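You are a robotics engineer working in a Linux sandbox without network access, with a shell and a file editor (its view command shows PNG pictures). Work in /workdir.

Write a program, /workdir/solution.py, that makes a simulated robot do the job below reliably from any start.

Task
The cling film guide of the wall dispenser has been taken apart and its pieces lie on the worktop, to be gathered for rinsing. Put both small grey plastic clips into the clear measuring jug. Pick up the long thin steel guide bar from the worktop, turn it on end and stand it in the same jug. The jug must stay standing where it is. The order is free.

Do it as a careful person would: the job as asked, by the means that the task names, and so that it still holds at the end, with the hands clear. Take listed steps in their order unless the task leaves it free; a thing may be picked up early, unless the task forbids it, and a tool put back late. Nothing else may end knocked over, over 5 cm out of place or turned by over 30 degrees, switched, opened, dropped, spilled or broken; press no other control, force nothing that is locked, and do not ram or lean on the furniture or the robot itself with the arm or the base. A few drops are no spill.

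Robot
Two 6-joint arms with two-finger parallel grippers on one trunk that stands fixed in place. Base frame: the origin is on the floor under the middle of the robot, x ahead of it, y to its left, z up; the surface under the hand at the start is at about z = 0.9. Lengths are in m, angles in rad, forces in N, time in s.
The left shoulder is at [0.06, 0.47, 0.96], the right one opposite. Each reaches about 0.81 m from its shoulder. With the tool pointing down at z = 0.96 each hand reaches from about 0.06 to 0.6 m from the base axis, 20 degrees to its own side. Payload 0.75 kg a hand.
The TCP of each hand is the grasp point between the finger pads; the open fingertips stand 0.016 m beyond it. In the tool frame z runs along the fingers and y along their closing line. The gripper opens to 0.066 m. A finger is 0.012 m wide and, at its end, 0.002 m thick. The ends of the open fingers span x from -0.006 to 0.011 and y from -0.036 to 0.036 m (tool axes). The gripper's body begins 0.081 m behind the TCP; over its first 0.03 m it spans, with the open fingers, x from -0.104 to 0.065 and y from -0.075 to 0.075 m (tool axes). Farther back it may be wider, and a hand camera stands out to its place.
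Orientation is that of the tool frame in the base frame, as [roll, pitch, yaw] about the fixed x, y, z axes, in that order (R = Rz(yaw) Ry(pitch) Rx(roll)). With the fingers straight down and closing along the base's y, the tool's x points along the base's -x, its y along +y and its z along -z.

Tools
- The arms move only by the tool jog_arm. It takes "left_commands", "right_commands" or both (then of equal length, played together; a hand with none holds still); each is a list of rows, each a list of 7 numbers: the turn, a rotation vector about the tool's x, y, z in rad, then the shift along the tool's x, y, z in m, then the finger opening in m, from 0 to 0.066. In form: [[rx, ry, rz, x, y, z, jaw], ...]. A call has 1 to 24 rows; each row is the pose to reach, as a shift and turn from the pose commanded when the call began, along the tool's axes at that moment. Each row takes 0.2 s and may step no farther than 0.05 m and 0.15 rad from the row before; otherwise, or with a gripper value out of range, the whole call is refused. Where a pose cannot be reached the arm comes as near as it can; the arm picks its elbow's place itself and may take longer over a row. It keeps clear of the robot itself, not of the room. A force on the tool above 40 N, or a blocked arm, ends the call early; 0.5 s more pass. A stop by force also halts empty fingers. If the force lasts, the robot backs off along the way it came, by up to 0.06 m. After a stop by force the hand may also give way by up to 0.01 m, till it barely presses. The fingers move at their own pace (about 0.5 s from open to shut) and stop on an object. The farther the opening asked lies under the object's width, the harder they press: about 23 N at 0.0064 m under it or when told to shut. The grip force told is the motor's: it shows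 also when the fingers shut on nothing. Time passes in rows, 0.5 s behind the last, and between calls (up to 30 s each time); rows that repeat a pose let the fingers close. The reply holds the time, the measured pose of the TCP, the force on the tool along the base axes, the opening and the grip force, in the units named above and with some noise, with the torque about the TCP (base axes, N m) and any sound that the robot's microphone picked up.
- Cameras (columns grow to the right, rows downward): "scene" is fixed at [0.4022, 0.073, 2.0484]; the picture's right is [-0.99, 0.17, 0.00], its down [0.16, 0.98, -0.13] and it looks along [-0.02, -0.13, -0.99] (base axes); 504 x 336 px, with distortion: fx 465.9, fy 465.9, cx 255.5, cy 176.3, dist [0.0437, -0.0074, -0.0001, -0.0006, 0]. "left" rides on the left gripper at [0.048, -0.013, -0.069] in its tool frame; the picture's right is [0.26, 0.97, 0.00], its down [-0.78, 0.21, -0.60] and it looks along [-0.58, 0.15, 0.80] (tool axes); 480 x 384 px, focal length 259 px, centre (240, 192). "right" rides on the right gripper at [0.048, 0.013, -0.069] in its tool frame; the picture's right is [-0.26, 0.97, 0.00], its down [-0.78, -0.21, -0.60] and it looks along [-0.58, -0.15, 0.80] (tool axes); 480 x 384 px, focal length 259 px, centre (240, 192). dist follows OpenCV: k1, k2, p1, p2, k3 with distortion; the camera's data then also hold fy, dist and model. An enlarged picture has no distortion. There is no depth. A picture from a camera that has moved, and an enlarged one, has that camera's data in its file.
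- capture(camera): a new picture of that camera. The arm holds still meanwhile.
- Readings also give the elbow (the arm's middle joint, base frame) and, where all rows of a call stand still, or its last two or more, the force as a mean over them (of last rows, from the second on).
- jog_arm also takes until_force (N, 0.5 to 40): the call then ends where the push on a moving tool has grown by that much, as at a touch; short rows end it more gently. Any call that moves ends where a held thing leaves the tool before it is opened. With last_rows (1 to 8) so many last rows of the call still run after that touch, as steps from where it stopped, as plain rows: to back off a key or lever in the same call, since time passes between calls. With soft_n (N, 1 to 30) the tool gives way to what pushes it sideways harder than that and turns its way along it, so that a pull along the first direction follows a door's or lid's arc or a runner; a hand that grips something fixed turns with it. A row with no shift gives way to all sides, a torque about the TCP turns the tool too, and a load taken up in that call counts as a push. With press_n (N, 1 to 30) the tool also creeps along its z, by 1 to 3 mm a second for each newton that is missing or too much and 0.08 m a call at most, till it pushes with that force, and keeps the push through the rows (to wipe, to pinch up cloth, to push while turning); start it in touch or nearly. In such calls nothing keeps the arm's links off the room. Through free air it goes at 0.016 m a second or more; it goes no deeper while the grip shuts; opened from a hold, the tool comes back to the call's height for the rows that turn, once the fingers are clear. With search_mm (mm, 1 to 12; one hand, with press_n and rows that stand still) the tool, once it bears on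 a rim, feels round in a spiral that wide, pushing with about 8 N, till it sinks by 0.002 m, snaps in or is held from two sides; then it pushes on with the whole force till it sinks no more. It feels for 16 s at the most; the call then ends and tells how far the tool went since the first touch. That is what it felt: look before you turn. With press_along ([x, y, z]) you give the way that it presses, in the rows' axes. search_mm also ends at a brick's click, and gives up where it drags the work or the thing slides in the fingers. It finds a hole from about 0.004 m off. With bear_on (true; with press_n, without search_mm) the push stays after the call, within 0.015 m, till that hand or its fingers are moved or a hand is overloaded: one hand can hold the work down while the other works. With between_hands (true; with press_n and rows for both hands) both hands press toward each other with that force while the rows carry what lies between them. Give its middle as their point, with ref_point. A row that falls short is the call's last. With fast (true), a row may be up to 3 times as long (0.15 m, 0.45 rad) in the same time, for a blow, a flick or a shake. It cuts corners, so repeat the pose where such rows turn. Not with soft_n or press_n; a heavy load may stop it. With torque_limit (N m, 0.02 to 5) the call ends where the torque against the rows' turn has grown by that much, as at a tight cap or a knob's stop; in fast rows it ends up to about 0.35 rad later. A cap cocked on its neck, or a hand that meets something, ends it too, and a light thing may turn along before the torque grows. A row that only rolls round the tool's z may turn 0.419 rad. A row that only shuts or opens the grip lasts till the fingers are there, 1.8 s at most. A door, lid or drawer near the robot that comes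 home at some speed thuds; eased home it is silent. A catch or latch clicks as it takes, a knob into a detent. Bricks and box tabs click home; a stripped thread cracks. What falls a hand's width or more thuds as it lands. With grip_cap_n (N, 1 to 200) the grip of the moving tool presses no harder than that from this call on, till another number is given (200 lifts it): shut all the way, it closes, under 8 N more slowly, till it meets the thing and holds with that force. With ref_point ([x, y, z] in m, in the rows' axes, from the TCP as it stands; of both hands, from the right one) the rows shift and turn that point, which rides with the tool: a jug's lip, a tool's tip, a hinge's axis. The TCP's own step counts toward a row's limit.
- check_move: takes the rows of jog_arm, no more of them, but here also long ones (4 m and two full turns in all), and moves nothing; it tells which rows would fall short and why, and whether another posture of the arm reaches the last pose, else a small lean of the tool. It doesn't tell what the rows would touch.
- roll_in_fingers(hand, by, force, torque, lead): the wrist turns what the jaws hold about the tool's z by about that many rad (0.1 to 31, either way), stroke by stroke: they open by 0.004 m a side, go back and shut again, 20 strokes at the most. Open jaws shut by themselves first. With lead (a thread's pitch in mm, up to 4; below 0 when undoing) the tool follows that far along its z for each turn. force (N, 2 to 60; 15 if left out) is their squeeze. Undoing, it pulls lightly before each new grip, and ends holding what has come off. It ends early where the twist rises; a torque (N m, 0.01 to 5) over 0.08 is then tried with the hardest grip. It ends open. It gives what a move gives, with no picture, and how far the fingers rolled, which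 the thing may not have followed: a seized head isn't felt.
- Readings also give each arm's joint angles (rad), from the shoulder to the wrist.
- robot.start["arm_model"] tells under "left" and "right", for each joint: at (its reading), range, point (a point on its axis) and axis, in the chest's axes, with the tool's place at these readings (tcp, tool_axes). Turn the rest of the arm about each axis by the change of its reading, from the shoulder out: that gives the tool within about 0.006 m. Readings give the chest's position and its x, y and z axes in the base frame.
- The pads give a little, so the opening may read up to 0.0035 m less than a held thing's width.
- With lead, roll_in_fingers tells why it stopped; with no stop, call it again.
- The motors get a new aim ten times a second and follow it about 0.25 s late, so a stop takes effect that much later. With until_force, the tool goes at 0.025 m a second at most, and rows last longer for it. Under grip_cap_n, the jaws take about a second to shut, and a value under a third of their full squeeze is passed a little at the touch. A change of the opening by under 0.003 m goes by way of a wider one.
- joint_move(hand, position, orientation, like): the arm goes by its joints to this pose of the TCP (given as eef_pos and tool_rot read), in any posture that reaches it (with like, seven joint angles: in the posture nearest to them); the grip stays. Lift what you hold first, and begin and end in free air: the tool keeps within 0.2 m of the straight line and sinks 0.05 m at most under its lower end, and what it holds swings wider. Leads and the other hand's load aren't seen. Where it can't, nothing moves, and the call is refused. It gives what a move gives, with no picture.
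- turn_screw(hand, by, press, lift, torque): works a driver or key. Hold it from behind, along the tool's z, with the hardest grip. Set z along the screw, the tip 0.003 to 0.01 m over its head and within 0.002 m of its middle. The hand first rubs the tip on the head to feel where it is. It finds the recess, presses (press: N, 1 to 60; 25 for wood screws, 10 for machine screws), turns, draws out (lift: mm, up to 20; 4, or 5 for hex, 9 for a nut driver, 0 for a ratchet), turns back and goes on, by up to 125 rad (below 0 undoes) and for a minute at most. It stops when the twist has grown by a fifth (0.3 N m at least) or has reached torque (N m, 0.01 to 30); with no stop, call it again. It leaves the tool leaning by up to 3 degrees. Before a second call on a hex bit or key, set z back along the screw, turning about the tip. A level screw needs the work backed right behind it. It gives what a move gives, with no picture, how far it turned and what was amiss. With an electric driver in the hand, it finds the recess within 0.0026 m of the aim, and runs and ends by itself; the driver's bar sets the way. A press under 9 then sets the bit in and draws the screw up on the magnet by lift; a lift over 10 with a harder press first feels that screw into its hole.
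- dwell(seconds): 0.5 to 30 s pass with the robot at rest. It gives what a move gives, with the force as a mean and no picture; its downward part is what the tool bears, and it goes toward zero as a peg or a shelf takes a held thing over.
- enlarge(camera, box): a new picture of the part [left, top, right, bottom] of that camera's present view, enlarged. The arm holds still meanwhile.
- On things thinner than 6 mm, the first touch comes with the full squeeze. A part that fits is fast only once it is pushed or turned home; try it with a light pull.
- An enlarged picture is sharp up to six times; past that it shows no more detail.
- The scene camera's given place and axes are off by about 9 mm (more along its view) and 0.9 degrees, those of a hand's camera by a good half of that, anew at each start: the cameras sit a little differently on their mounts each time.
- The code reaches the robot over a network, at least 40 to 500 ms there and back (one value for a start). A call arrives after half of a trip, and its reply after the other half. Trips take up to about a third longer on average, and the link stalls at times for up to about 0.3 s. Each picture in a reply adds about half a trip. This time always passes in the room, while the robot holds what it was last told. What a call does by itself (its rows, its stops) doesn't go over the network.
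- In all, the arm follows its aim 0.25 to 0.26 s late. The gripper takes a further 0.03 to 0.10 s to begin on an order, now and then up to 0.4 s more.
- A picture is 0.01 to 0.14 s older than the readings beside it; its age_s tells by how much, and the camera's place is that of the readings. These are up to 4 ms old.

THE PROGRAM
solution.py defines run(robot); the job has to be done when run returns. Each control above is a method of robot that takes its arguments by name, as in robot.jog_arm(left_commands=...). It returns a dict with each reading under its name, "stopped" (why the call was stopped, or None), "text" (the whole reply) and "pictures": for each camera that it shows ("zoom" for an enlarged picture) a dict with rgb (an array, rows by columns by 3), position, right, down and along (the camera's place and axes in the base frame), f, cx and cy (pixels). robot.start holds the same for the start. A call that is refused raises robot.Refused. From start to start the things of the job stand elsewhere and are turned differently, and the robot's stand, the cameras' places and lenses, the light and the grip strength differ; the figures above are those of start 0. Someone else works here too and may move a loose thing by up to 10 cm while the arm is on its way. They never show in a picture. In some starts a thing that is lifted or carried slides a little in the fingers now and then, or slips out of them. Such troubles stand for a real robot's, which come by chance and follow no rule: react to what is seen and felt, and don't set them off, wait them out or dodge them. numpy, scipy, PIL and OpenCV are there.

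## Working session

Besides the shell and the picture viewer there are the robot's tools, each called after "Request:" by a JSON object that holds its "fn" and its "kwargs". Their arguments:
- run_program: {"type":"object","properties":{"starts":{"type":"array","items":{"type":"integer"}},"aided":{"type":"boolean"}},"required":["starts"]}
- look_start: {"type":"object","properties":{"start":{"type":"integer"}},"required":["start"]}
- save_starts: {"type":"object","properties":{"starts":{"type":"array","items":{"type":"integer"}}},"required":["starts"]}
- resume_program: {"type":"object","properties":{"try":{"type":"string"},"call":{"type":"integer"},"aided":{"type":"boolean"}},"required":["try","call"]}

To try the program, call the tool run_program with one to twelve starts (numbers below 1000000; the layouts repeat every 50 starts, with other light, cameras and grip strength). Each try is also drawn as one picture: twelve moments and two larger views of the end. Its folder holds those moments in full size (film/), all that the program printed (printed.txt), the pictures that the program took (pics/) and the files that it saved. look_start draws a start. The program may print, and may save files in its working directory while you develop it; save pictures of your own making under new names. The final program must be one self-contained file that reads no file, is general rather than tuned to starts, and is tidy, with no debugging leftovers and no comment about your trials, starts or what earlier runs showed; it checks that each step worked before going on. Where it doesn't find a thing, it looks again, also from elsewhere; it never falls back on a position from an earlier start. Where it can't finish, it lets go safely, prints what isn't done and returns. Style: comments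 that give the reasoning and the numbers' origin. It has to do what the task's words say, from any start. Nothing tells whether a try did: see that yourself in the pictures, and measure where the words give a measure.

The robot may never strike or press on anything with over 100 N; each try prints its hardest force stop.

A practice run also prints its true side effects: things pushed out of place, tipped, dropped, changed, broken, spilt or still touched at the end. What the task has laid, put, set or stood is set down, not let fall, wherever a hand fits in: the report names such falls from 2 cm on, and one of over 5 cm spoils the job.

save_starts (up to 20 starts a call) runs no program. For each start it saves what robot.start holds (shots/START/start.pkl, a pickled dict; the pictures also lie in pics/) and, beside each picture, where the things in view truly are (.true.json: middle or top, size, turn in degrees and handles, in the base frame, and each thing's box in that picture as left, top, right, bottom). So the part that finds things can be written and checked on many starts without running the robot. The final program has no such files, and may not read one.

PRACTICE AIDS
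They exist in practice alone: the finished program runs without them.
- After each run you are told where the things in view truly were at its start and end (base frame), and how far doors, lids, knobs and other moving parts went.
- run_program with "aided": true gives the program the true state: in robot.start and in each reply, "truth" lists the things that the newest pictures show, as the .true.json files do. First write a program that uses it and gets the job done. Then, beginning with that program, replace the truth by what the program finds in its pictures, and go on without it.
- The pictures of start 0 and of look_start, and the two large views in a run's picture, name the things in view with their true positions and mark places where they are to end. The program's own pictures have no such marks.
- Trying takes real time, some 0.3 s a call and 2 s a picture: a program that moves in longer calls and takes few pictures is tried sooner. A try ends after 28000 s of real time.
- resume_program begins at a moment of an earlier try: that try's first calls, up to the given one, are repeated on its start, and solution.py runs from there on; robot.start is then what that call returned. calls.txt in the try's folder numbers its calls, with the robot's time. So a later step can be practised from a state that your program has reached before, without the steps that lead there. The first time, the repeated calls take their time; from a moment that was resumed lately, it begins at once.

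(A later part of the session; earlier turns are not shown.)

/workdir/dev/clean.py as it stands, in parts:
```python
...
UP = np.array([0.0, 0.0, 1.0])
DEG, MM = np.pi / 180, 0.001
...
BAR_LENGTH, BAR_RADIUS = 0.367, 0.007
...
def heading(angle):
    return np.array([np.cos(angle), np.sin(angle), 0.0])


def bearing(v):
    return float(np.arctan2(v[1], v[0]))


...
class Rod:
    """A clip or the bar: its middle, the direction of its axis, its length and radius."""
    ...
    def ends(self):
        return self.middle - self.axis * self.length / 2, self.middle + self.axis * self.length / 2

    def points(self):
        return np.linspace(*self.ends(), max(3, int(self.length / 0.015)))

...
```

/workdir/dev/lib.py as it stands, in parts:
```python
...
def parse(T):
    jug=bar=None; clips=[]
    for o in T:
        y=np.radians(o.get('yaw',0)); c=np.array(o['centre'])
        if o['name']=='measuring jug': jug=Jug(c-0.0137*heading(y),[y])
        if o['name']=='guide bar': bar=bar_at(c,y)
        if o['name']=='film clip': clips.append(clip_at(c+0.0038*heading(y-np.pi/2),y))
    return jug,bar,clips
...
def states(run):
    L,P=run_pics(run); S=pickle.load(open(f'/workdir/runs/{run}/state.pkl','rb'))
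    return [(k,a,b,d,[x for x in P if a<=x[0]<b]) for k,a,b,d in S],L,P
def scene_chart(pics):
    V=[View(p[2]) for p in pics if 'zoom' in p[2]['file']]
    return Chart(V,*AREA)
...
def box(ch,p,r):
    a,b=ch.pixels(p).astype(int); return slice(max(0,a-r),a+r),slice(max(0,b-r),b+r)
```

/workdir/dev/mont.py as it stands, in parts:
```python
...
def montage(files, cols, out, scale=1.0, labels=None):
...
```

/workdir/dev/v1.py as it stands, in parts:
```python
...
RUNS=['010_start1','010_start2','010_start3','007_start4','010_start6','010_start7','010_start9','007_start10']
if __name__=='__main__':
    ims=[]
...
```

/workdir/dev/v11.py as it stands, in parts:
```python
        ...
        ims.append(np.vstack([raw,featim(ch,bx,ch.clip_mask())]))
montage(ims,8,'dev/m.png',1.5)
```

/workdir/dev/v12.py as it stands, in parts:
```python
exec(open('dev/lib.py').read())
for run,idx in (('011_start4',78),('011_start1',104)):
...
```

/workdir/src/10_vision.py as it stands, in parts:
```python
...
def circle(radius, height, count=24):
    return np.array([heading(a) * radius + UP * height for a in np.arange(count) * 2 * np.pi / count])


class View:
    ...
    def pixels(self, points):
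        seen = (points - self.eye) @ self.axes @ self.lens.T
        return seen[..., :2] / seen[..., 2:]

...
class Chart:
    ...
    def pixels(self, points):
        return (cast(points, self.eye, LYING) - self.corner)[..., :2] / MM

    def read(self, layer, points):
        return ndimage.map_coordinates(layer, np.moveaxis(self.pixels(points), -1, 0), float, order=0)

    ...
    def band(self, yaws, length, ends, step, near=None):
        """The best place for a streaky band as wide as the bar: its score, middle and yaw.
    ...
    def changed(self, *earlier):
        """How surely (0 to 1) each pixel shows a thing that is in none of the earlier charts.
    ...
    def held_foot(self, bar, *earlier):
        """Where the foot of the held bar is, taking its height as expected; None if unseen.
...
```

Request:
{"fn": "run_program", "kwargs": {"starts": [1,4,6,0,2,3], "aided": true}}

```text
start 1: the program ran to its end; ended at 268 s after 229 calls; force stops 0; side effects: none; picture: runs/012_start1/film.png
truly, at the start (base frame, m): film clip middle [0.311, 0.051, 0.907], turned 33.0 degrees; measuring jug middle [0.5, -0.174, 0.972], turned -34.0 degrees; film clip middle [0.289, -0.215, 0.907], turned 165.0 degrees; guide bar middle [0.453, -0.015, 0.907], turned 3.0 degrees; lid middle [0.59, 0.4, 0.959], turned -84.0 degrees; film clip's sprung half middle [0.291, -0.206, 0.908], turned to -6.0 degrees (shut -6.0, open 28.0); food box middle [0.59, 0.4, 0.93], turned -84.0 degrees; cherry tomato middle [0.594, -0.391, 0.922], turned -10.0 degrees; cereal bowl middle [0.61, -0.4, 0.934], turned -90.0 degrees; cherry tomato middle [0.61, -0.418, 0.922], turned -90.0 degrees; cherry tomato middle [0.626, -0.391, 0.922], turned -50.0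 degrees; tomato middle [0.63, -0.61, 0.931], turned -90.0 degrees; side plate middle [0.62, -0.62, 0.91], turned -70.0 degrees; sponge middle [0.62, 0.66, 0.916]; top left kitchen unit drawer middle [0.521, 0.395, 0.777], slid to 0.0 (shut 0.0, open 0.575)
truly, at the end (base frame, m): film clip middle [0.461, -0.165, 0.911], turned -129.0 degrees; measuring jug middle [0.5, -0.174, 0.972], turned -33.0 degrees; film clip middle [0.477, -0.138, 0.912], turned 177.0 degrees; guide bar middle [0.453, -0.015, 0.907], turned 3.0 degrees; lid middle [0.59, 0.4, 0.959], turned -84.0 degrees; food box middle [0.59, 0.4, 0.93], turned -84.0 degrees; cherry tomato middle [0.594, -0.391, 0.922], turned -10.0 degrees; cereal bowl middle [0.61, -0.4, 0.934], turned -90.0 degrees; cherry tomato middle [0.61, -0.418, 0.922], turned -90.0 degrees; cherry tomato middle [0.626, -0.391, 0.922], turned -50.0 degrees; tomato middle [0.63, -0.61, 0.931], turned -90.0 degrees; film clip's sprung half middle [0.469, -0.171, 0.911], turned to -6.0 degrees (shut -6.0, open 28.0); side plate middle [0.62, -0.62, 0.91], turned -70.0 degrees; sponge middle [0.62, 0.66, 0.916]; top left kitchen unit drawer middle [0.521, 0.395, 0.777], slid to 0.0 (shut 0.0, open 0.575); bread roll middle [0.59, 0.22, 0.923]
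truly, parts that move: film clip's sprung half turns from -6 (shut) to 28 (open) degrees: -6 at the start, -6 to -6 on the way, -6 at the end; top left kitchen unit drawer slides from 0 (shut) to 575 (open) mm: 0 at the start, 0 to 0 on the way, 0 at the end; film clip's sprung half turns from -6 (shut) to 28 (open) degrees: -6 at the start, -6 to -6 on the way, -6 at the end; film clip's sprung half turns from -6 (shut) to 28 (open) degrees: -6 at the start, -6.1 to -6 on the way, -6.1 at the end; top right kitchen unit drawer slides from 0 (shut) to 575 (open) mm: 0 at the start, 0 to 0 on the way, 0 at the end; film clip's sprung half turns from -6 (shut) to 28 (open) degrees: -6 at the start, -6.1 to -6 on the way, -6.1 at the end; second right kitchen unit drawer slides from 0 (shut) to 575 (open) mm: 0 at the start, 0 to 0 on the way, 0 at the end; film clip's sprung half turns from -6 (shut) to 28 (open) degrees: -6.1 at the start, -6.1 to -6.1 on the way, -6.1 at the end
setback: the right hand does not find the thing where it lay
setback: the bar has been moved
setback: the bar has been moved
setback: the bar has been moved
setback: the bar has been moved
not done: the bar is not seen standing in the jug

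start 4: the program ran to its end; ended at 204 s after 165 calls; force stops 0; side effects: none; picture: runs/012_start4/film.png
truly, at the start (base frame, m): film clip middle [0.236, 0.082, 0.907], turned -102.0 degrees; measuring jug middle [0.541, 0.041, 0.972], turned -83.0 degrees; film clip middle [0.238, 0.032, 0.907], turned -74.0 degrees; guide bar middle [0.375, -0.103, 0.907], turned 72.0 degrees; lid middle [0.59, 0.5, 0.959], turned -84.0 degrees; food box middle [0.59, 0.5, 0.93], turned -84.0 degrees; bread roll middle [0.59, 0.32, 0.923]; tomato middle [0.63, -0.51, 0.931], turned -90.0 degrees; side plate middle [0.62, -0.52, 0.91], turned -70.0 degrees; cherry tomato middle [0.594, -0.291, 0.922], turned -10.0 degrees; cherry tomato middle [0.61, -0.318, 0.922], turned -90.0 degrees; cereal bowl middle [0.61, -0.3, 0.934], turned -90.0 degrees; cherry tomato middle [0.626, -0.291, 0.922], turned -50.0 degrees
truly, at the end (base frame, m): film clip middle [0.513, 0.065, 0.911], turned -19.0 degrees; measuring jug middle [0.542, 0.042, 0.972], turned -83.0 degrees; film clip middle [0.553, 0.032, 0.912], turned 144.0 degrees; guide bar middle [0.483, 0.047, 1.059], turned 16.0 degrees; lid middle [0.59, 0.5, 0.959], turned -84.0 degrees; food box middle [0.59, 0.5, 0.93], turned -84.0 degrees; bread roll middle [0.59, 0.32, 0.923]; tomato middle [0.63, -0.51, 0.931], turned -90.0 degrees; side plate middle [0.62, -0.52, 0.91], turned -70.0 degrees; cherry tomato middle [0.594, -0.291, 0.922], turned -10.0 degrees; cherry tomato middle [0.61, -0.318, 0.922], turned -90.0 degrees; cereal bowl middle [0.61, -0.3, 0.934], turned -90.0 degrees; cherry tomato middle [0.626, -0.291, 0.922], turned -50.0 degrees
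truly, parts that move: film clip's sprung half turns from -6 (shut) to 28 (open) degrees: -6 at the start, -6 to -6 on the way, -6 at the end; film clip's sprung half turns from -6 (shut) to 28 (open) degrees: -6 at the start, -6 to -6 on the way, -6 at the end; top right kitchen unit drawer slides from 0 (shut) to 575 (open) mm: 0 at the start, 0 to 0 on the way, 0 at the end; film clip's sprung half turns from -6 (shut) to 28 (open) degrees: -6 at the start, -6 to -6 on the way, -6 at the end; second right kitchen unit drawer slides from 0 (shut) to 575 (open) mm: 0 at the start, 0 to 0 on the way, 0 at the end; film clip's sprung half turns from -6 (shut) to 28 (open) degrees: -6 at the start, -6 to -6 on the way, -6 at the end; film clip's sprung half turns from -6 (shut) to 28 (open) degrees: -6.1 at the start, -6.1 to -6.1 on the way, -6.1 at the end; film clip's sprung half turns from -6 (shut) to 28 (open) degrees: -6.1 at the start, -6.1 to -6.1 on the way, -6.1 at the end
setback: the left hand does not find the thing where it lay
setback: row 4 steps farther than a row can; nothing moved
done: both clips and the bar are in the jug

start 6: the program ran to its end; ended at 236 s after 150 calls; force stops 0; side effects: none; picture: runs/012_start6/film.png
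truly, at the start (base frame, m): film clip middle [0.267, -0.055, 0.907], turned 120.0 degrees; measuring jug middle [0.553, -0.003, 0.972], turned 154.0 degrees; film clip middle [0.253, -0.118, 0.907], turned -4.0 degrees; guide bar middle [0.407, -0.234, 0.907], turned -83.0 degrees; lid middle [0.59, 0.35, 0.959], turned -84.0 degrees; cherry tomato middle [0.594, -0.441, 0.922], turned -10.0 degrees; cereal bowl middle [0.61, -0.45, 0.934], turned -90.0 degrees; cherry tomato middle [0.61, -0.468, 0.922], turned -90.0 degrees; food box middle [0.59, 0.35, 0.93], turned -84.0 degrees; cherry tomato middle [0.626, -0.441, 0.922], turned -50.0 degrees; sponge middle [0.62, 0.61, 0.916]; film clip's sprung half middle [0.252, -0.127, 0.908], turned to -6.0 degrees (shut -6.0, open 28.0); tomato middle [0.63, -0.66, 0.931], turned -90.0 degrees
truly, at the end (base frame, m): measuring jug middle [0.553, -0.003, 0.972], turned 155.0 degrees; guide bar middle [0.541, -0.061, 1.058], turned 63.0 degrees; lid middle [0.59, 0.35, 0.959], turned -84.0 degrees; cherry tomato middle [0.594, -0.441, 0.922], turned -10.0 degrees; cereal bowl middle [0.61, -0.45, 0.934], turned -90.0 degrees; food box middle [0.59, 0.35, 0.93], turned -84.0 degrees; cherry tomato middle [0.61, -0.468, 0.922], turned -90.0 degrees; cherry tomato middle [0.626, -0.441, 0.922], turned -50.0 degrees; sponge middle [0.62, 0.61, 0.916]; tomato middle [0.63, -0.66, 0.931], turned -90.0 degrees
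truly, parts that move: film clip's sprung half turns from -6 (shut) to 28 (open) degrees: -6 at the start, -6 to -6 on the way, -6 at the end; film clip's sprung half turns from -6 (shut) to 28 (open) degrees: -6 at the start, -6.1 to -6 on the way, -6.1 at the end; film clip's sprung half turns from -6 (shut) to 28 (open) degrees: -6 at the start, -6 to -6 on the way, -6 at the end; top right kitchen unit drawer slides from 0 (shut) to 575 (open) mm: 0 at the start, 0 to 0 on the way, 0 at the end; second right kitchen unit drawer slides from 0 (shut) to 575 (open) mm: 0 at the start, 0 to 0 on the way, 0 at the end; film clip's sprung half turns from -6 (shut) to 28 (open) degrees: -6.1 at the start, -6.1 to -6.1 on the way, -6.1 at the end; film clip's sprung half turns from -6 (shut) to 28 (open) degrees: -6.1 at the start, -6.1 to -6.1 on the way, -6.1 at the end; film clip's sprung half turns from -6 (shut) to 28 (open) degrees: -6.1 at the start, -6.1 to -6.1 on the way, -6.1 at the end
done: both clips and the bar are in the jug

start 0: the program ran to its end; ended at 288 s after 266 calls; force stops 0; side effects: none; picture: runs/012_start0/film.png
truly, at the start (base frame, m): film clip middle [0.494, 0.096, 0.907], turned -101.0 degrees; measuring jug middle [0.598, -0.062, 0.972], turned 81.0 degrees; film clip middle [0.292, -0.159, 0.907], turned -48.0 degrees; guide bar middle [0.403, -0.115, 0.907], turned -83.0 degrees; lid middle [0.64, 0.45, 0.959], turned -84.0 degrees; film clip's sprung half middle [0.285, -0.166, 0.908], turned to -6.0 degrees (shut -6.0, open 28.0); food box middle [0.64, 0.45, 0.93], turned -84.0 degrees; cherry tomato middle [0.644, -0.341, 0.922], turned -10.0 degrees; cherry tomato middle [0.66, -0.368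, 0.922], turned -90.0 degrees; cereal bowl middle [0.66, -0.35, 0.934], turned -90.0 degrees
truly, at the end (base frame, m): film clip middle [0.609, -0.054, 0.915], turned -116.0 degrees; measuring jug middle [0.599, -0.061, 0.972], turned 81.0 degrees; film clip middle [0.617, -0.096, 0.911], turned 172.0 degrees; guide bar middle [0.543, -0.095, 1.059], turned -158.0 degrees; cherry tomato middle [0.644, -0.341, 0.922], turned -10.0 degrees; cereal bowl middle [0.66, -0.35, 0.934], turned -90.0 degrees; cherry tomato middle [0.66, -0.368, 0.922], turned -90.0 degrees; tomato middle [0.68, -0.56, 0.931], turned -90.0 degrees
truly, parts that move: film clip's sprung half turns from -6 (shut) to 28 (open) degrees: -6 at the start, -6 to -6 on the way, -6 at the end; film clip's sprung half turns from -6 (shut) to 28 (open) degrees: -6 at the start, -6 to -6 on the way, -6 at the end; film clip's sprung half turns from -6 (shut) to 28 (open) degrees: -6 at the start, -6 to -6 on the way, -6 at the end; film clip's sprung half turns from -6 (shut) to 28 (open) degrees: -6.1 at the start, -6.1 to -6.1 on the way, -6.1 at the end; film clip's sprung half turns from -6 (shut) to 28 (open) degrees: -6.1 at the start, -6.1 to -6.1 on the way, -6.1 at the end; film clip's sprung half turns from -6 (shut) to 28 (open) degrees: -6.1 at the start, -6.1 to -6.1 on the way, -6.1 at the end; film clip's sprung half turns from -6 (shut) to 28 (open) degrees: -6.1 at the start, -6.1 to -6.1 on the way, -6.1 at the end; dispenser lid turns from 0 (shut) to 102 (open) degrees: 101.7 at the start, 101.7 to 101.7 on the way, 101.7 at the end
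setback: row 4 steps farther than a row can; nothing moved
setback: the right hand does not find the thing where it lay
setback: the right hand does not find the thing where it lay
setback: the right hand does not find the thing where it lay
setback: the right hand does not find the thing where it lay
not done: the bar is not seen standing in the jug

start 2: the program ran to its end; ended at 210 s after 191 calls; force stops 0; side effects: none; picture: runs/012_start2/film.png
truly, at the start (base frame, m): film clip middle [0.324, 0.171, 0.907], turned 7.0 degrees; measuring jug middle [0.599, 0.047, 0.972], turned 41.0 degrees; film clip middle [0.321, 0.057, 0.907], turned 112.0 degrees; guide bar middle [0.368, -0.09, 0.907], turned 97.0 degrees; lid middle [0.64, 0.5, 0.959], turned -84.0 degrees; film clip's sprung half middle [0.325, 0.162, 0.908], turned to -6.0 degrees (shut -6.0, open 28.0); food box middle [0.64, 0.5, 0.93], turned -84.0 degrees; bread roll middle [0.64, 0.32, 0.923]; tomato middle [0.68, -0.51, 0.931], turned -90.0 degrees; side plate middle [0.67, -0.52, 0.91], turned -70.0 degrees
truly, at the end (base frame, m): film clip middle [0.572, 0.027, 0.91], turned 139.0 degrees; measuring jug middle [0.599, 0.046, 0.972], turned 41.0 degrees; guide bar middle [0.568, 0.09, 1.058], turned 110.0 degrees; lid middle [0.64, 0.5, 0.959], turned -84.0 degrees; food box middle [0.64, 0.5, 0.93], turned -84.0 degrees; bread roll middle [0.64, 0.32, 0.923]; tomato middle [0.68, -0.51, 0.931], turned -90.0 degrees; side plate middle [0.67, -0.52, 0.91], turned -70.0 degrees
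truly, parts that move: film clip's sprung half turns from -6 (shut) to 28 (open) degrees: -6 at the start, -6 to -6 on the way, -6 at the end; film clip's sprung half turns from -6 (shut) to 28 (open) degrees: -6 at the start, -6 to -6 on the way, -6 at the end; film clip's sprung half turns from -6 (shut) to 28 (open) degrees: -6 at the start, -6 to -6 on the way, -6 at the end; top right kitchen unit drawer slides from 0 (shut) to 575 (open) mm: 0 at the start, 0 to 0 on the way, 0 at the end; top left kitchen unit drawer slides from 0 (shut) to 575 (open) mm: 0 at the start, 0 to 0 on the way, 0 at the end; film clip's sprung half turns from -6 (shut) to 28 (open) degrees: -6.1 at the start, -6.1 to -6.1 on the way, -6.1 at the end; film clip's sprung half turns from -6 (shut) to 28 (open) degrees: -6.1 at the start, -6.1 to -6.1 on the way, -6.1 at the end; film clip's sprung half turns from -6 (shut) to 28 (open) degrees: -6.1 at the start, -6.1 to -6.1 on the way, -6.1 at the end
setback: the left hand closed on nothing
not done: 1 of the 2 clips seen in the jug; the bar is not seen standing in the jug

start 3: the program ran to its end; ended at 254 s after 197 calls; force stops 0; side effects: none; picture: runs/012_start3/film.png
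truly, at the start (base frame, m): film clip middle [0.278, -0.008, 0.907], turned -16.0 degrees; measuring jug middle [0.532, 0.104, 0.972], turned -102.0 degrees; guide bar middle [0.396, 0.017, 0.907], turned 83.0 degrees; lid middle [0.59, 0.5, 0.959], turned -84.0 degrees; food box middle [0.59, 0.5, 0.93], turned -84.0 degrees; film clip's sprung half middle [0.248, -0.196, 0.908], turned to -6.0 degrees (shut -6.0, open 28.0); bread roll middle [0.59, 0.32, 0.923]; tomato middle [0.63, -0.51, 0.931], turned -90.0 degrees; side plate middle [0.62, -0.52, 0.91], turned -70.0 degrees; cherry tomato middle [0.594, -0.291, 0.922], turned -10.0 degrees; cherry tomato middle [0.61, -0.318, 0.922], turned -90.0 degrees; cereal bowl middle [0.61, -0.3, 0.934], turned -90.0 degrees; cherry tomato middle [0.626, -0.291, 0.922], turned -50.0 degrees
truly, at the end (base frame, m): film clip middle [0.506, 0.133, 0.916], turned 166.0 degrees; measuring jug middle [0.531, 0.104, 0.972], turned -102.0 degrees; film clip middle [0.551, 0.116, 0.912], turned 17.0 degrees; guide bar middle [0.486, 0.087, 1.058], turned 34.0 degrees; lid middle [0.59, 0.5, 0.959], turned -84.0 degrees; bread roll middle [0.59, 0.32, 0.923]; tomato middle [0.63, -0.51, 0.931], turned -90.0 degrees; side plate middle [0.62, -0.52, 0.91], turned -70.0 degrees; cherry tomato middle [0.594, -0.291, 0.922], turned -10.0 degrees; cherry tomato middle [0.61, -0.318, 0.922], turned -90.0 degrees; cereal bowl middle [0.61, -0.3, 0.934], turned -90.0 degrees; cherry tomato middle [0.626, -0.291, 0.922], turned -50.0 degrees
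truly, parts that move: film clip's sprung half turns from -6 (shut) to 28 (open) degrees: -6 at the start, -6 to -6 on the way, -6 at the end; film clip's sprung half turns from -6 (shut) to 28 (open) degrees: -6 at the start, -6 to -6 on the way, -6 at the end; film clip's sprung half turns from -6 (shut) to 28 (open) degrees: -6 at the start, -6 to -6 on the way, -6 at the end; film clip's sprung half turns from -6 (shut) to 28 (open) degrees: -6 at the start, -6 to -6 on the way, -6 at the end; film clip's sprung half turns from -6 (shut) to 28 (open) degrees: -6 at the start, -6 to -6 on the way, -6 at the end; film clip's sprung half turns from -6 (shut) to 28 (open) degrees: -6.1 at the start, -6.1 to -6.1 on the way, -6.1 at the end; film clip's sprung half turns from -6 (shut) to 28 (open) degrees: -6.1 at the start, -6.1 to -6.1 on the way, -6.1 at the end; film clip's sprung half turns from -6 (shut) to 28 (open) degrees: -6.1 at the start, -6.1 to -6.1 on the way, -6.1 at the end
setback: the left hand does not find the thing where it lay
done: both clips and the bar are in the jug
```

```bash
cd /workdir && for s in 1 4 0 2; do echo "=== $s"; cut -c1-190 runs/012_start$s/notes.txt | grep -v "sight shift\|touch True\|width 0.015\|thud"; done
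```

```text
=== 1
 10 SURVEY jug [496, -157] [8, 10] bar [466, -6] [14, 9] clips [[320, 61], [295, -201]] true [[313, 48, 907], [290, -211, 907]] in 0 standing False
 10 TAKE clip right [295, -201] [0. 0. 0.] 0.0 0.038 cost 0.1
 17 sight SETBACK the right hand does not find the thing where it lay
 17 take SETBACK the right hand does not find the thing where it lay
 17 RECOVER
 29 SURVEY jug [496, -157] [8, 10] bar [466, -6] [14, 9] clips [[276, -277], [320, 61]] true [[313, 48, 907], [271, -286, 907]] in 0 standing False
 29 TAKE clip right [276, -277] [0. 0. 0.] 0.0 0.038 cost 0.1
 50 PUT_IN_JUG
 79 SURVEY jug [496, -157] [8, 10] bar [466, -6] [14, 9] clips [[320, 61]] true [[313, 48, 907], [475, -138, 912]] in 1 standing False
 79 TAKE clip right [320, 61] [180.  24.   0.] 0.0 0.038 cost 1.1
 98 PUT_IN_JUG
127 SURVEY jug [496, -157] [8, 10] bar [466, -6] [14, 9] clips [] true [[458, -163, 911], [477, -134, 912]] in 2 standing False
127 TAKE bar right [466, -6] [180.  25.   0.] -0.03 0.038 cost 0.1
139 check_bar_ends SETBACK the bar has been moved
139 take SETBACK the bar has been moved
139 RECOVER
151 SURVEY jug [496, -157] [8, 10] bar [466, -6] [14, 9] clips [] true [[458, -163, 911], [477, -134, 912]] in 2 standing False
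151 TAKE bar right [466, -6] [180.  25.   0.] -0.03 0.038 cost 0.1
165 check_bar_ends SETBACK the bar has been moved
165 take SETBACK the bar has been moved
165 RECOVER
177 SURVEY jug [496, -157] [8, 10] bar [466, -6] [14, 9] clips [] true [[458, -163, 911], [477, -134, 912]] in 2 standing False
177 TAKE bar right [466, -6] [180.  25.   0.] -0.03 0.038 cost 0.1
191 check_bar_ends SETBACK the bar has been moved
191 take SETBACK the bar has been moved
191 RECOVER
203 SURVEY jug [496, -157] [8, 10] bar [466, -6] [14, 9] clips [] true [[458, -163, 911], [477, -134, 912]] in 2 standing False
203 TAKE bar right [466, -6] [180.  25.   0.] -0.03 0.038 cost 0.1
218 check_bar_ends SETBACK the bar has been moved
218 take SETBACK the bar has been moved
218 RECOVER
230 SURVEY jug [496, -157] [8, 10] bar [466, -6] [14, 9] clips [] true [[458, -163, 911], [477, -134, 912]] in 2 standing False
=== 4
  8 SURVEY jug [530, 63] [-10, 9] bar [365, -98] [-10, 5] clips [[221, 91], [223, 39]] true [[232, 83, 907], [234, 31, 907]] in 0 standing False
  8 TAKE clip left [223, 39] [0. 0. 0.] 0.0 0.038 cost 0.0
 13 sight SETBACK the left hand does not find the thing where it lay
 13 take SETBACK the left hand does not find the thing where it lay
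 13 RECOVER
 23 SURVEY jug [530, 63] [-10, 9] bar [365, -100] [-10, 3] clips [[221, 91], [238, -50]] true [[232, 83, 907], [250, -58, 907]] in 0 standing False
 23 TAKE clip left [221, 91] [0. 0. 0.] 0.0 0.038 cost 0.1
 39 PUT_IN_JUG
 63 SURVEY jug [530, 62] [-10, 8] bar [365, -100] [-10, 3] clips [[238, -50]] true [[522, 57, 911], [250, -58, 907]] in 1 standing False
 63 TAKE clip left [238, -50] [ 0. 12.  0.] 0.0 0.038 cost 0.3
 78 PUT_IN_JUG
102 SURVEY jug [530, 62] [-10, 8] bar [365, -98] [-10, 5] clips [] true [[512, 60, 911], [538, 73, 910]] in 2 standing False
102 TAKE bar right [365, -98] [180.  25.   0.] -0.03 0.038 cost 0.1
123   width 0.0128
123 STAND_IN_JUG
133   foot seen off [-41, -10] true off [0, -5, 8]
136   foot seen off [49, 7] true off [37, 6, 12]
142   foot seen off [-1, -18] true off [-10, -2, 13]
151   AT FLOOR foot(side,lat,z) [-19, -22, 11] rim r 44 lean 23
154 RECOVER
165 SURVEY jug [531, 63] [-10, 8] bar None None clips [] true [[512, 61, 911], [555, 35, 912]] in 2 standing True
=== 0
 10 SURVEY jug [584, -83] [-12, -7] bar [392, -122] [-11, -7] clips [[479, 90], [278, -168]] true [[490, 97, 907], [289, -162, 907]] in 0 standing False
 10 TAKE clip right [278, -168] [180.   0.   0.] 0.0 0.038 cost 0.1
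 24 PUT_IN_JUG
 55 SURVEY jug [584, -83] [-12, -7] bar [392, -122] [-11, -7] clips [[479, 89]] true [[490, 97, 907], [611, -76, 911]] in 1 standing False
 55 TAKE clip left [479, 89] [180. -22.   0.] 0.0 0.038 cost 1.0
 70 LAY_DOWN
 90 SURVEY jug [584, -83] [-12, -7] bar [392, -122] [-11, -7] clips [[319, -37]] true [[330, -31, 907], [611, -76, 911]] in 1 standing False
 90 TAKE clip right [319, -37] [180.   0.   0.] 0.0 0.038 cost 0.1
116   width 0.016
116 PUT_IN_JUG
145 SURVEY jug [584, -83] [-12, -7] bar [392, -122] [-11, -7] clips [] true [[604, -52, 912], [619, -79, 911]] in 2 standing False
145 TAKE bar right [392, -122] [180.  25.   0.] -0.03 0.038 cost 0.1
162   width 0.013
162 STAND_IN_JUG
174   foot seen off [-32, 8] true off [-9, -3, 0]
179   foot seen off [24, -9] true off [22, -11, 2]
185   foot seen off [0, 0] true off [-3, -1, 3]
194   AT FLOOR foot(side,lat,z) [-13, 8, 19] rim r 46 lean 25
197 RECOVER
210 SURVEY jug [584, -82] [-13, -7] bar [258, -350] [-285, -255] clips [] true [[606, -52, 915], [618, -92, 911]] in 2 standing False
210 TAKE bar right [258, -350] [ 0. 25.  0.] 0.03 0.038 cost 0.3
212 sight SETBACK the right hand does not find the thing where it lay
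212 take SETBACK the right hand does not find the thing where it lay
212 RECOVER
224 SURVEY jug [584, -82] [-13, -7] bar [258, -350] [-285, -255] clips [] true [[606, -52, 915], [618, -92, 911]] in 2 standing False
224 TAKE bar right [258, -350] [ 0. 25.  0.] 0.03 0.038 cost 0.3
226 sight SETBACK the right hand does not find the thing where it lay
226 take SETBACK the right hand does not find the thing where it lay
226 RECOVER
238 SURVEY jug [584, -82] [-13, -7] bar [258, -350] [-285, -255] clips [] true [[606, -52, 915], [618, -92, 911]] in 2 standing False
238 TAKE bar right [258, -350] [ 0. 25.  0.] 0.03 0.038 cost 0.3
240 sight SETBACK the right hand does not find the thing where it lay
240 take SETBACK the right hand does not find the thing where it lay
240 RECOVER
252 SURVEY jug [584, -82] [-13, -7] bar [258, -350] [-285, -255] clips [] true [[606, -52, 915], [618, -92, 911]] in 2 standing False
252 TAKE bar right [258, -350] [ 0. 25.  0.] 0.03 0.038 cost 0.3
254 sight SETBACK the right hand does not find the thing where it lay
254 take SETBACK the right hand does not find the thing where it lay
254 RECOVER
266 SURVEY jug [584, -82] [-13, -7] bar [258, -336] [-285, -241] clips [] true [[606, -52, 915], [618, -92, 911]] in 2 standing False
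=== 2
 11 SURVEY jug [600, 39] [12, 1] bar [377, -94] [9, -4] clips [[332, 170], [332, 59]] true [[324, 167, 907], [325, 58, 907]] in 0 standing False
 11 TAKE clip left [332, 170] [180.   0.   0.] 0.0 0.038 cost 0.1
 27 PUT_IN_JUG
 54 SURVEY jug [600, 39] [12, 1] bar [377, -94] [9, -4] clips [[332, 59]] true [[567, 23, 915], [325, 58, 907]] in 1 standing False
 54 TAKE clip left [332, 59] [0. 0. 0.] 0.0 0.038 cost 3.6
 66 take SETBACK the left hand closed on nothing
 66 RECOVER
 80 SURVEY jug [600, 39] [12, 1] bar [371, -94] [9, -3] clips [[320, 55]] true [[567, 23, 915], [313, 53, 907]] in 1 standing False
 80 TAKE clip left [320, 55] [90. 12.  0.] 0.0 0.052 cost 2.9
 95   width 0.0292
 95 PUT_IN_JUG
123 SURVEY jug [600, 39] [12, 1] bar [371, -96] [9, -5] clips [] true [[574, 30, 910], [623, 34, 911]] in 2 standing False
123 TAKE bar left [371, -96] [ 0. 25.  0.] 0.03 0.038 cost 0.1
138   width 0.0129
138 STAND_IN_JUG
150   foot seen off [26, -17] true off [0, 31, 3]
156   foot seen off [6, 12] true off [-14, 35, 11]
162   foot seen off [-1, -1] true off [-14, 16, 11]
173   AT FLOOR foot(side,lat,z) [5, -2, -2] rim r 42 lean 14
189 SURVEY jug [599, 40] [11, 3] bar [702, 164] [135, 74] clips [] true [[574, 30, 910], [623, 34, 911]] in 1 standing False
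189 SEARCH
```

```bash
cd /workdir && for s in 6 3; do echo "=== $s"; cut -c1-190 runs/012_start$s/notes.txt | grep -v "sight shift\|touch True\|width 0.015\|thud"; done
cat > dev/v13.py <<'E'
exec(open('dev/lib.py').read())
def foot_cases(run):
    S,L,P=states(run); before=aside=None; out=[]; prev=None
    for n,(k,a,b,d,pics) in enumerate(S):
        if k=='survey': before=pics
        if k=='foot':
            js=[x for x in S[:n] if x[0]=='jug']; now=js[-1]
            # aside = the last jug look before the first foot of this series
            m=n
            while S[m-2][0]=='foot': m-=2
            aside=S[m-2]
            bar=Rod(d['bar']['middle'],d['bar']['axis'],BAR_LENGTH,BAR_RADIUS)
            T=[p for p in now[4] if 'zoom' in p[2]['file']][0][3]['truth']
            tb=[o for o in T if o['name']=='guide bar']; tj=[o for o in T if o['name']=='measuring jug']; tf=None
            if tb and tj:
                o=tb[0]; y=np.radians(o['yaw']); t=np.radians(o.get('tilt') or 0); u=heading(y)*abs(np.cos(t))+UP*abs(np.sin(t))
                u=max((u,u*[-1,-1,1]),key=lambda u:u@bar.axis); tf=np.array(o['centre'])-u*BAR_LENGTH/2
                tf=tf+now[3]['foot']-parse(tj)[0].foot
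            out.append((run,a,before,aside[4],now[4],bar,d['foot'],tf,now[3]['foot']))
    return out
if __name__=='__main__':
  ims=[];lab=[]
  for run in sys.argv[1:]:
    for run,a,before,aside,now,bar,seen,tf,jf in foot_cases(run):
        B,A,N=scene_chart(before),scene_chart(aside),scene_chart(now)
        bx=box(N,bar.ends()[0],100); c=N.changed(B,A)
        im1=(200+N.shade[bx]*250).clip(0,255).astype('u1')[...,None].repeat(3,2); im2=(c[bx]*255*N.open[bx]).astype('u1')[...,None].repeat(3,2)
        f=N.held_foot(bar,B,A)
        for p,col in((bar.ends()[0],(255,0,0)),(f,(0,0,255)),(tf,(0,255,0))):
            if p is not None:
                r,k=N.pixels(p)-[bx[0].start,bx[1].start]
                for im in(im1,im2): cv2.circle(im,(int(k),int(r)),2,col,-1)
        ims.append(np.vstack([im1[::-1,::-1],im2[::-1,::-1]])); lab.append('%s %d'%(run[4:],a))
  montage(ims,6,'dev/m.png',1.25,lab)
E
python dev/v13.py 012_start4 012_start0 012_start2 012_start6 012_start3
```

```text
=== 6
 11 SURVEY jug [558, -10] [-7, -1] bar [404, -240] [-2, -6] clips [[246, -126], [263, -56]] true [[270, -53, 907], [253, -122, 907]] in 0 standing False
 11 TAKE clip right [263, -56] [180.   0.   0.] 0.0 0.038 cost 0.1
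 24 PUT_IN_JUG
 51 SURVEY jug [558, -10] [-7, -1] bar [404, -240] [-2, -6] clips [[246, -126]] true [[545, -21, 912], [253, -122, 907]] in 1 standing False
 51 TAKE clip right [246, -126] [0. 0. 0.] 0.0 0.038 cost 0.1
 67 PUT_IN_JUG
 94 SURVEY jug [558, -10] [-7, -1] bar [404, -240] [-2, -6] clips [] true [[541, -20, 912], [583, 0, 910]] in 2 standing False
 94 TAKE bar right [404, -240] [ 0. 25.  0.] 0.03 0.038 cost 0.2
115   width 0.0127
115 STAND_IN_JUG
127   foot seen off [10, 5] true off [5, 0, 10]
136   AT FLOOR foot(side,lat,z) [-7, 5, 5] rim r 50 lean 22
151 SURVEY jug [558, -11] [-7, -2] bar None None clips [] true [[541, -20, 912], [588, -1, 908]] in 2 standing True
=== 3
  8 SURVEY jug [549, 115] [15, -2] bar [415, 10] [19, -7] clips [[267, -200], [297, -14]] true [[277, -12, 907]] in 0 standing False
  8 TAKE clip left [297, -14] [ 0. 12.  0.] 0.0 0.038 cost 0.3
 13 sight SETBACK the left hand does not find the thing where it lay
 13 take SETBACK the left hand does not find the thing where it lay
 13 RECOVER
 23 SURVEY jug [549, 115] [15, -2] bar [415, 10] [19, -7] clips [[361, -8], [267, -200]] true [[343, -6, 907]] in 0 standing False
 23 TAKE clip left [361, -8] [180. -22.   0.] 0.0 0.038 cost 1.1
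 38 PUT_IN_JUG
 63 SURVEY jug [549, 115] [15, -2] bar [415, 10] [19, -7] clips [[267, -200]] true [[508, 137, 916]] in 1 standing False
 63 TAKE clip right [267, -200] [0. 0. 0.] 0.0 0.038 cost 0.2
 83 LAY_DOWN
102 SURVEY jug [549, 115] [15, -2] bar [415, 10] [19, -7] clips [[353, -36]] true [[508, 137, 916], [335, -35, 907]] in 1 standing False
102 TAKE clip left [353, -36] [  0.  12. -10.] 0.0 0.038 cost 1.4
116 PUT_IN_JUG
142 SURVEY jug [549, 115] [15, -2] bar [415, 10] [19, -7] clips [] true [[508, 137, 916], [549, 130, 915]] in 2 standing False
142 TAKE bar right [415, 10] [180.  15.   0.] -0.03 0.038 cost 0.7
160   width 0.0125
160 STAND_IN_JUG
171   foot seen off [9, -12] true off [13, -12, -3]
175   foot seen off [10, -5] true off [2, -2, -4]
185   AT FLOOR foot(side,lat,z) [-21, -19, 2] rim r 32 lean 18
198 SURVEY jug [547, 115] [14, -2] bar None None clips [] true [[507, 137, 916], [552, 112, 912]] in 2 standing True
```

View /workdir/dev/m.png

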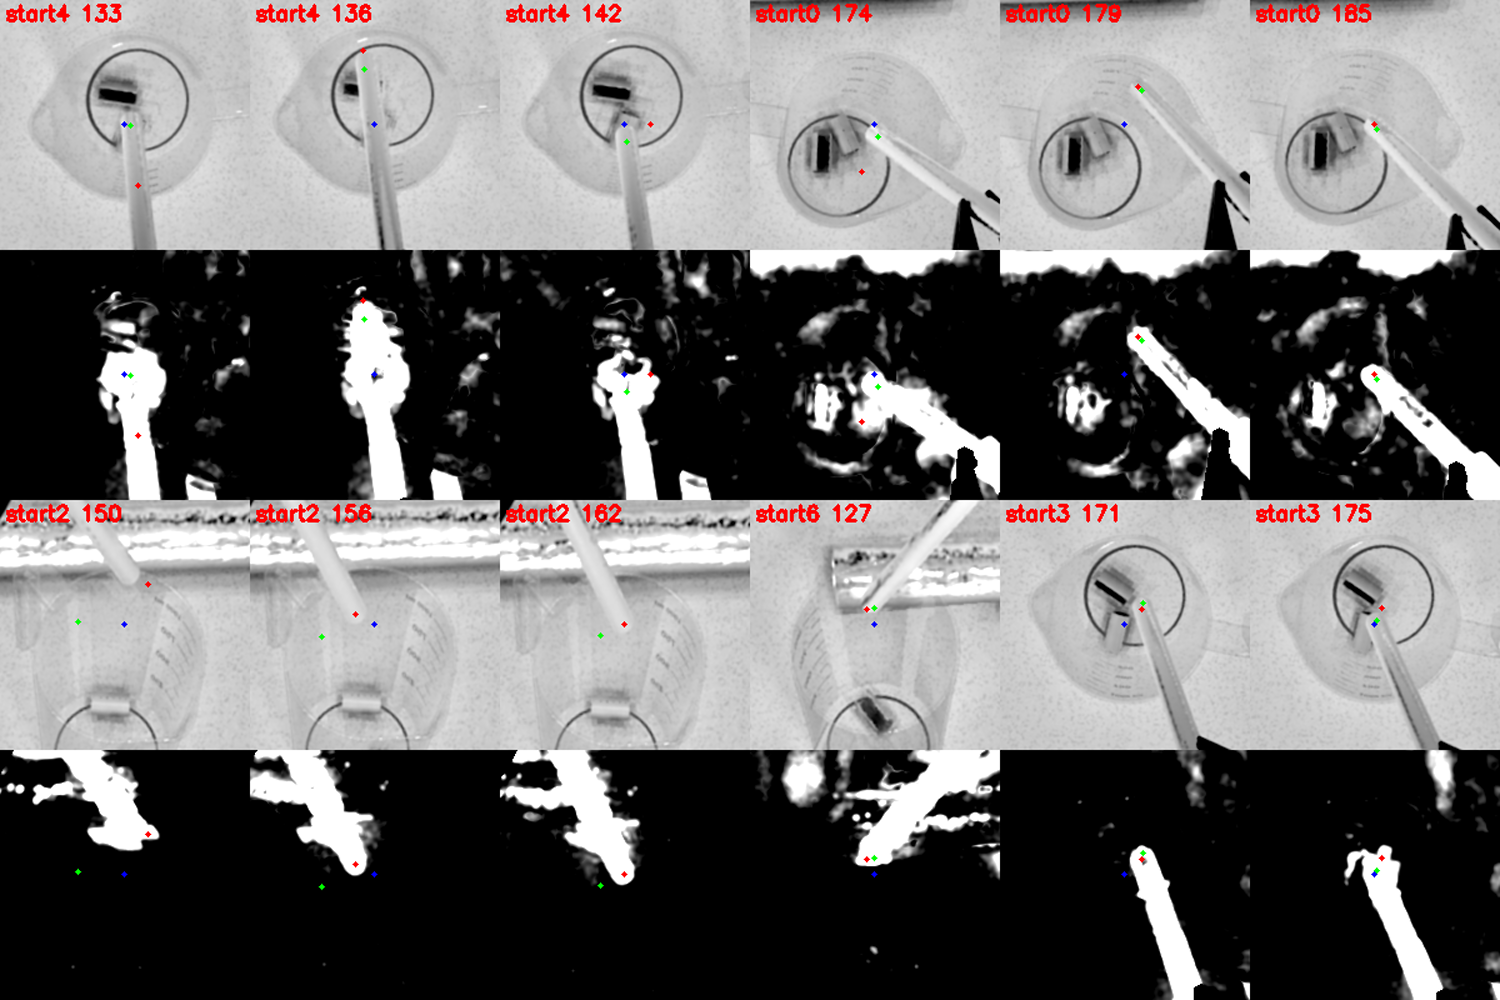

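```bash
cd /workdir && cat > dev/v14.py <<'E'
exec(open('dev/lib.py').read())
ims=[];lab=[]
for run in sys.argv[1:]:
    S,L,P=states(run); done=False
    for k,a,b,d,pics in S:
        if k=='survey': before=pics
    js=[i for i,(n,kw,r,t) in enumerate(L) if t=='check_bar_ends']
    if not js: continue
    js=[i for i in js if i<js[0]+8]
    surv=[x for x in S if x[0]=='survey' and x[1]<js[0]][-1]
    B=scene_chart(surv[4]); bar=B.bar(); N=scene_chart([p for p in P if p[0] in js])
    x,y=np.ogrid[:N.seen.shape[0],:N.seen.shape[1]]; out=[]
    for sh in (-0.08,-0.05,-0.03,-0.015,0,0.015,0.03,0.05,0.08):
        r,c=N.pixels(bar.middle+sh*bar.axis)
        out.append(N.band(bearing(bar.axis)+np.array([-1.5,0,1.5])*DEG,BAR_LENGTH,2.0,2,np.hypot(x-r,y-c)<6)[0])
    print(run,np.round(out,2),'shown',N.read(N.open,bar.points()).round().astype(int))
    bx=box(N,bar.middle,240); ims.append((200+N.shade[bx]*200).clip(0,255).astype('u1')[::-1,::-1,None].repeat(3,2)); lab.append(run)
montage(ims,3,'dev/m.png',0.9,lab)
E
python dev/v14.py 012_start1 012_start4 012_start0 012_start2 012_start6 012_start3
```

```text
012_start1 [0.07 0.09 0.15 0.24 0.27 0.23 0.24 0.31 0.28] shown [1 1 0 0 0 0 0 0 0 0 0 0 0 1 0 1 0 0 1 1 1 1 1 1]
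012_start4 [0.2  0.24 0.32 0.39 0.43 0.38 0.28 0.14 0.23] shown [1 1 1 1 0 0 0 0 0 1 1 1 1 1 1 1 1 1 1 1 1 1 1 1]
012_start0 [0.03 0.08 0.17 0.25 0.28 0.26 0.25 0.26 0.26] shown [0 0 0 0 0 0 0 0 0 0 0 1 1 1 1 1 1 1 1 1 1 1 1 1]
012_start2 [0.25 0.29 0.29 0.29 0.29 0.25 0.16 0.07 0.04] shown [1 1 1 1 1 1 1 1 1 1 1 1 1 0 0 0 0 0 0 1 0 0 0 0]
012_start6 [0.05 0.1  0.19 0.25 0.31 0.24 0.19 0.11 0.07] shown [1 1 1 1 1 1 1 1 1 0 0 0 0 0 0 0 0 0 1 1 1 1 1 1]
012_start3 [0.15 0.19 0.29 0.37 0.41 0.41 0.32 0.19 0.11] shown [1 1 1 1 1 1 0 0 0 0 0 1 1 1 1 1 1 1 1 1 1 1 1 1]
```

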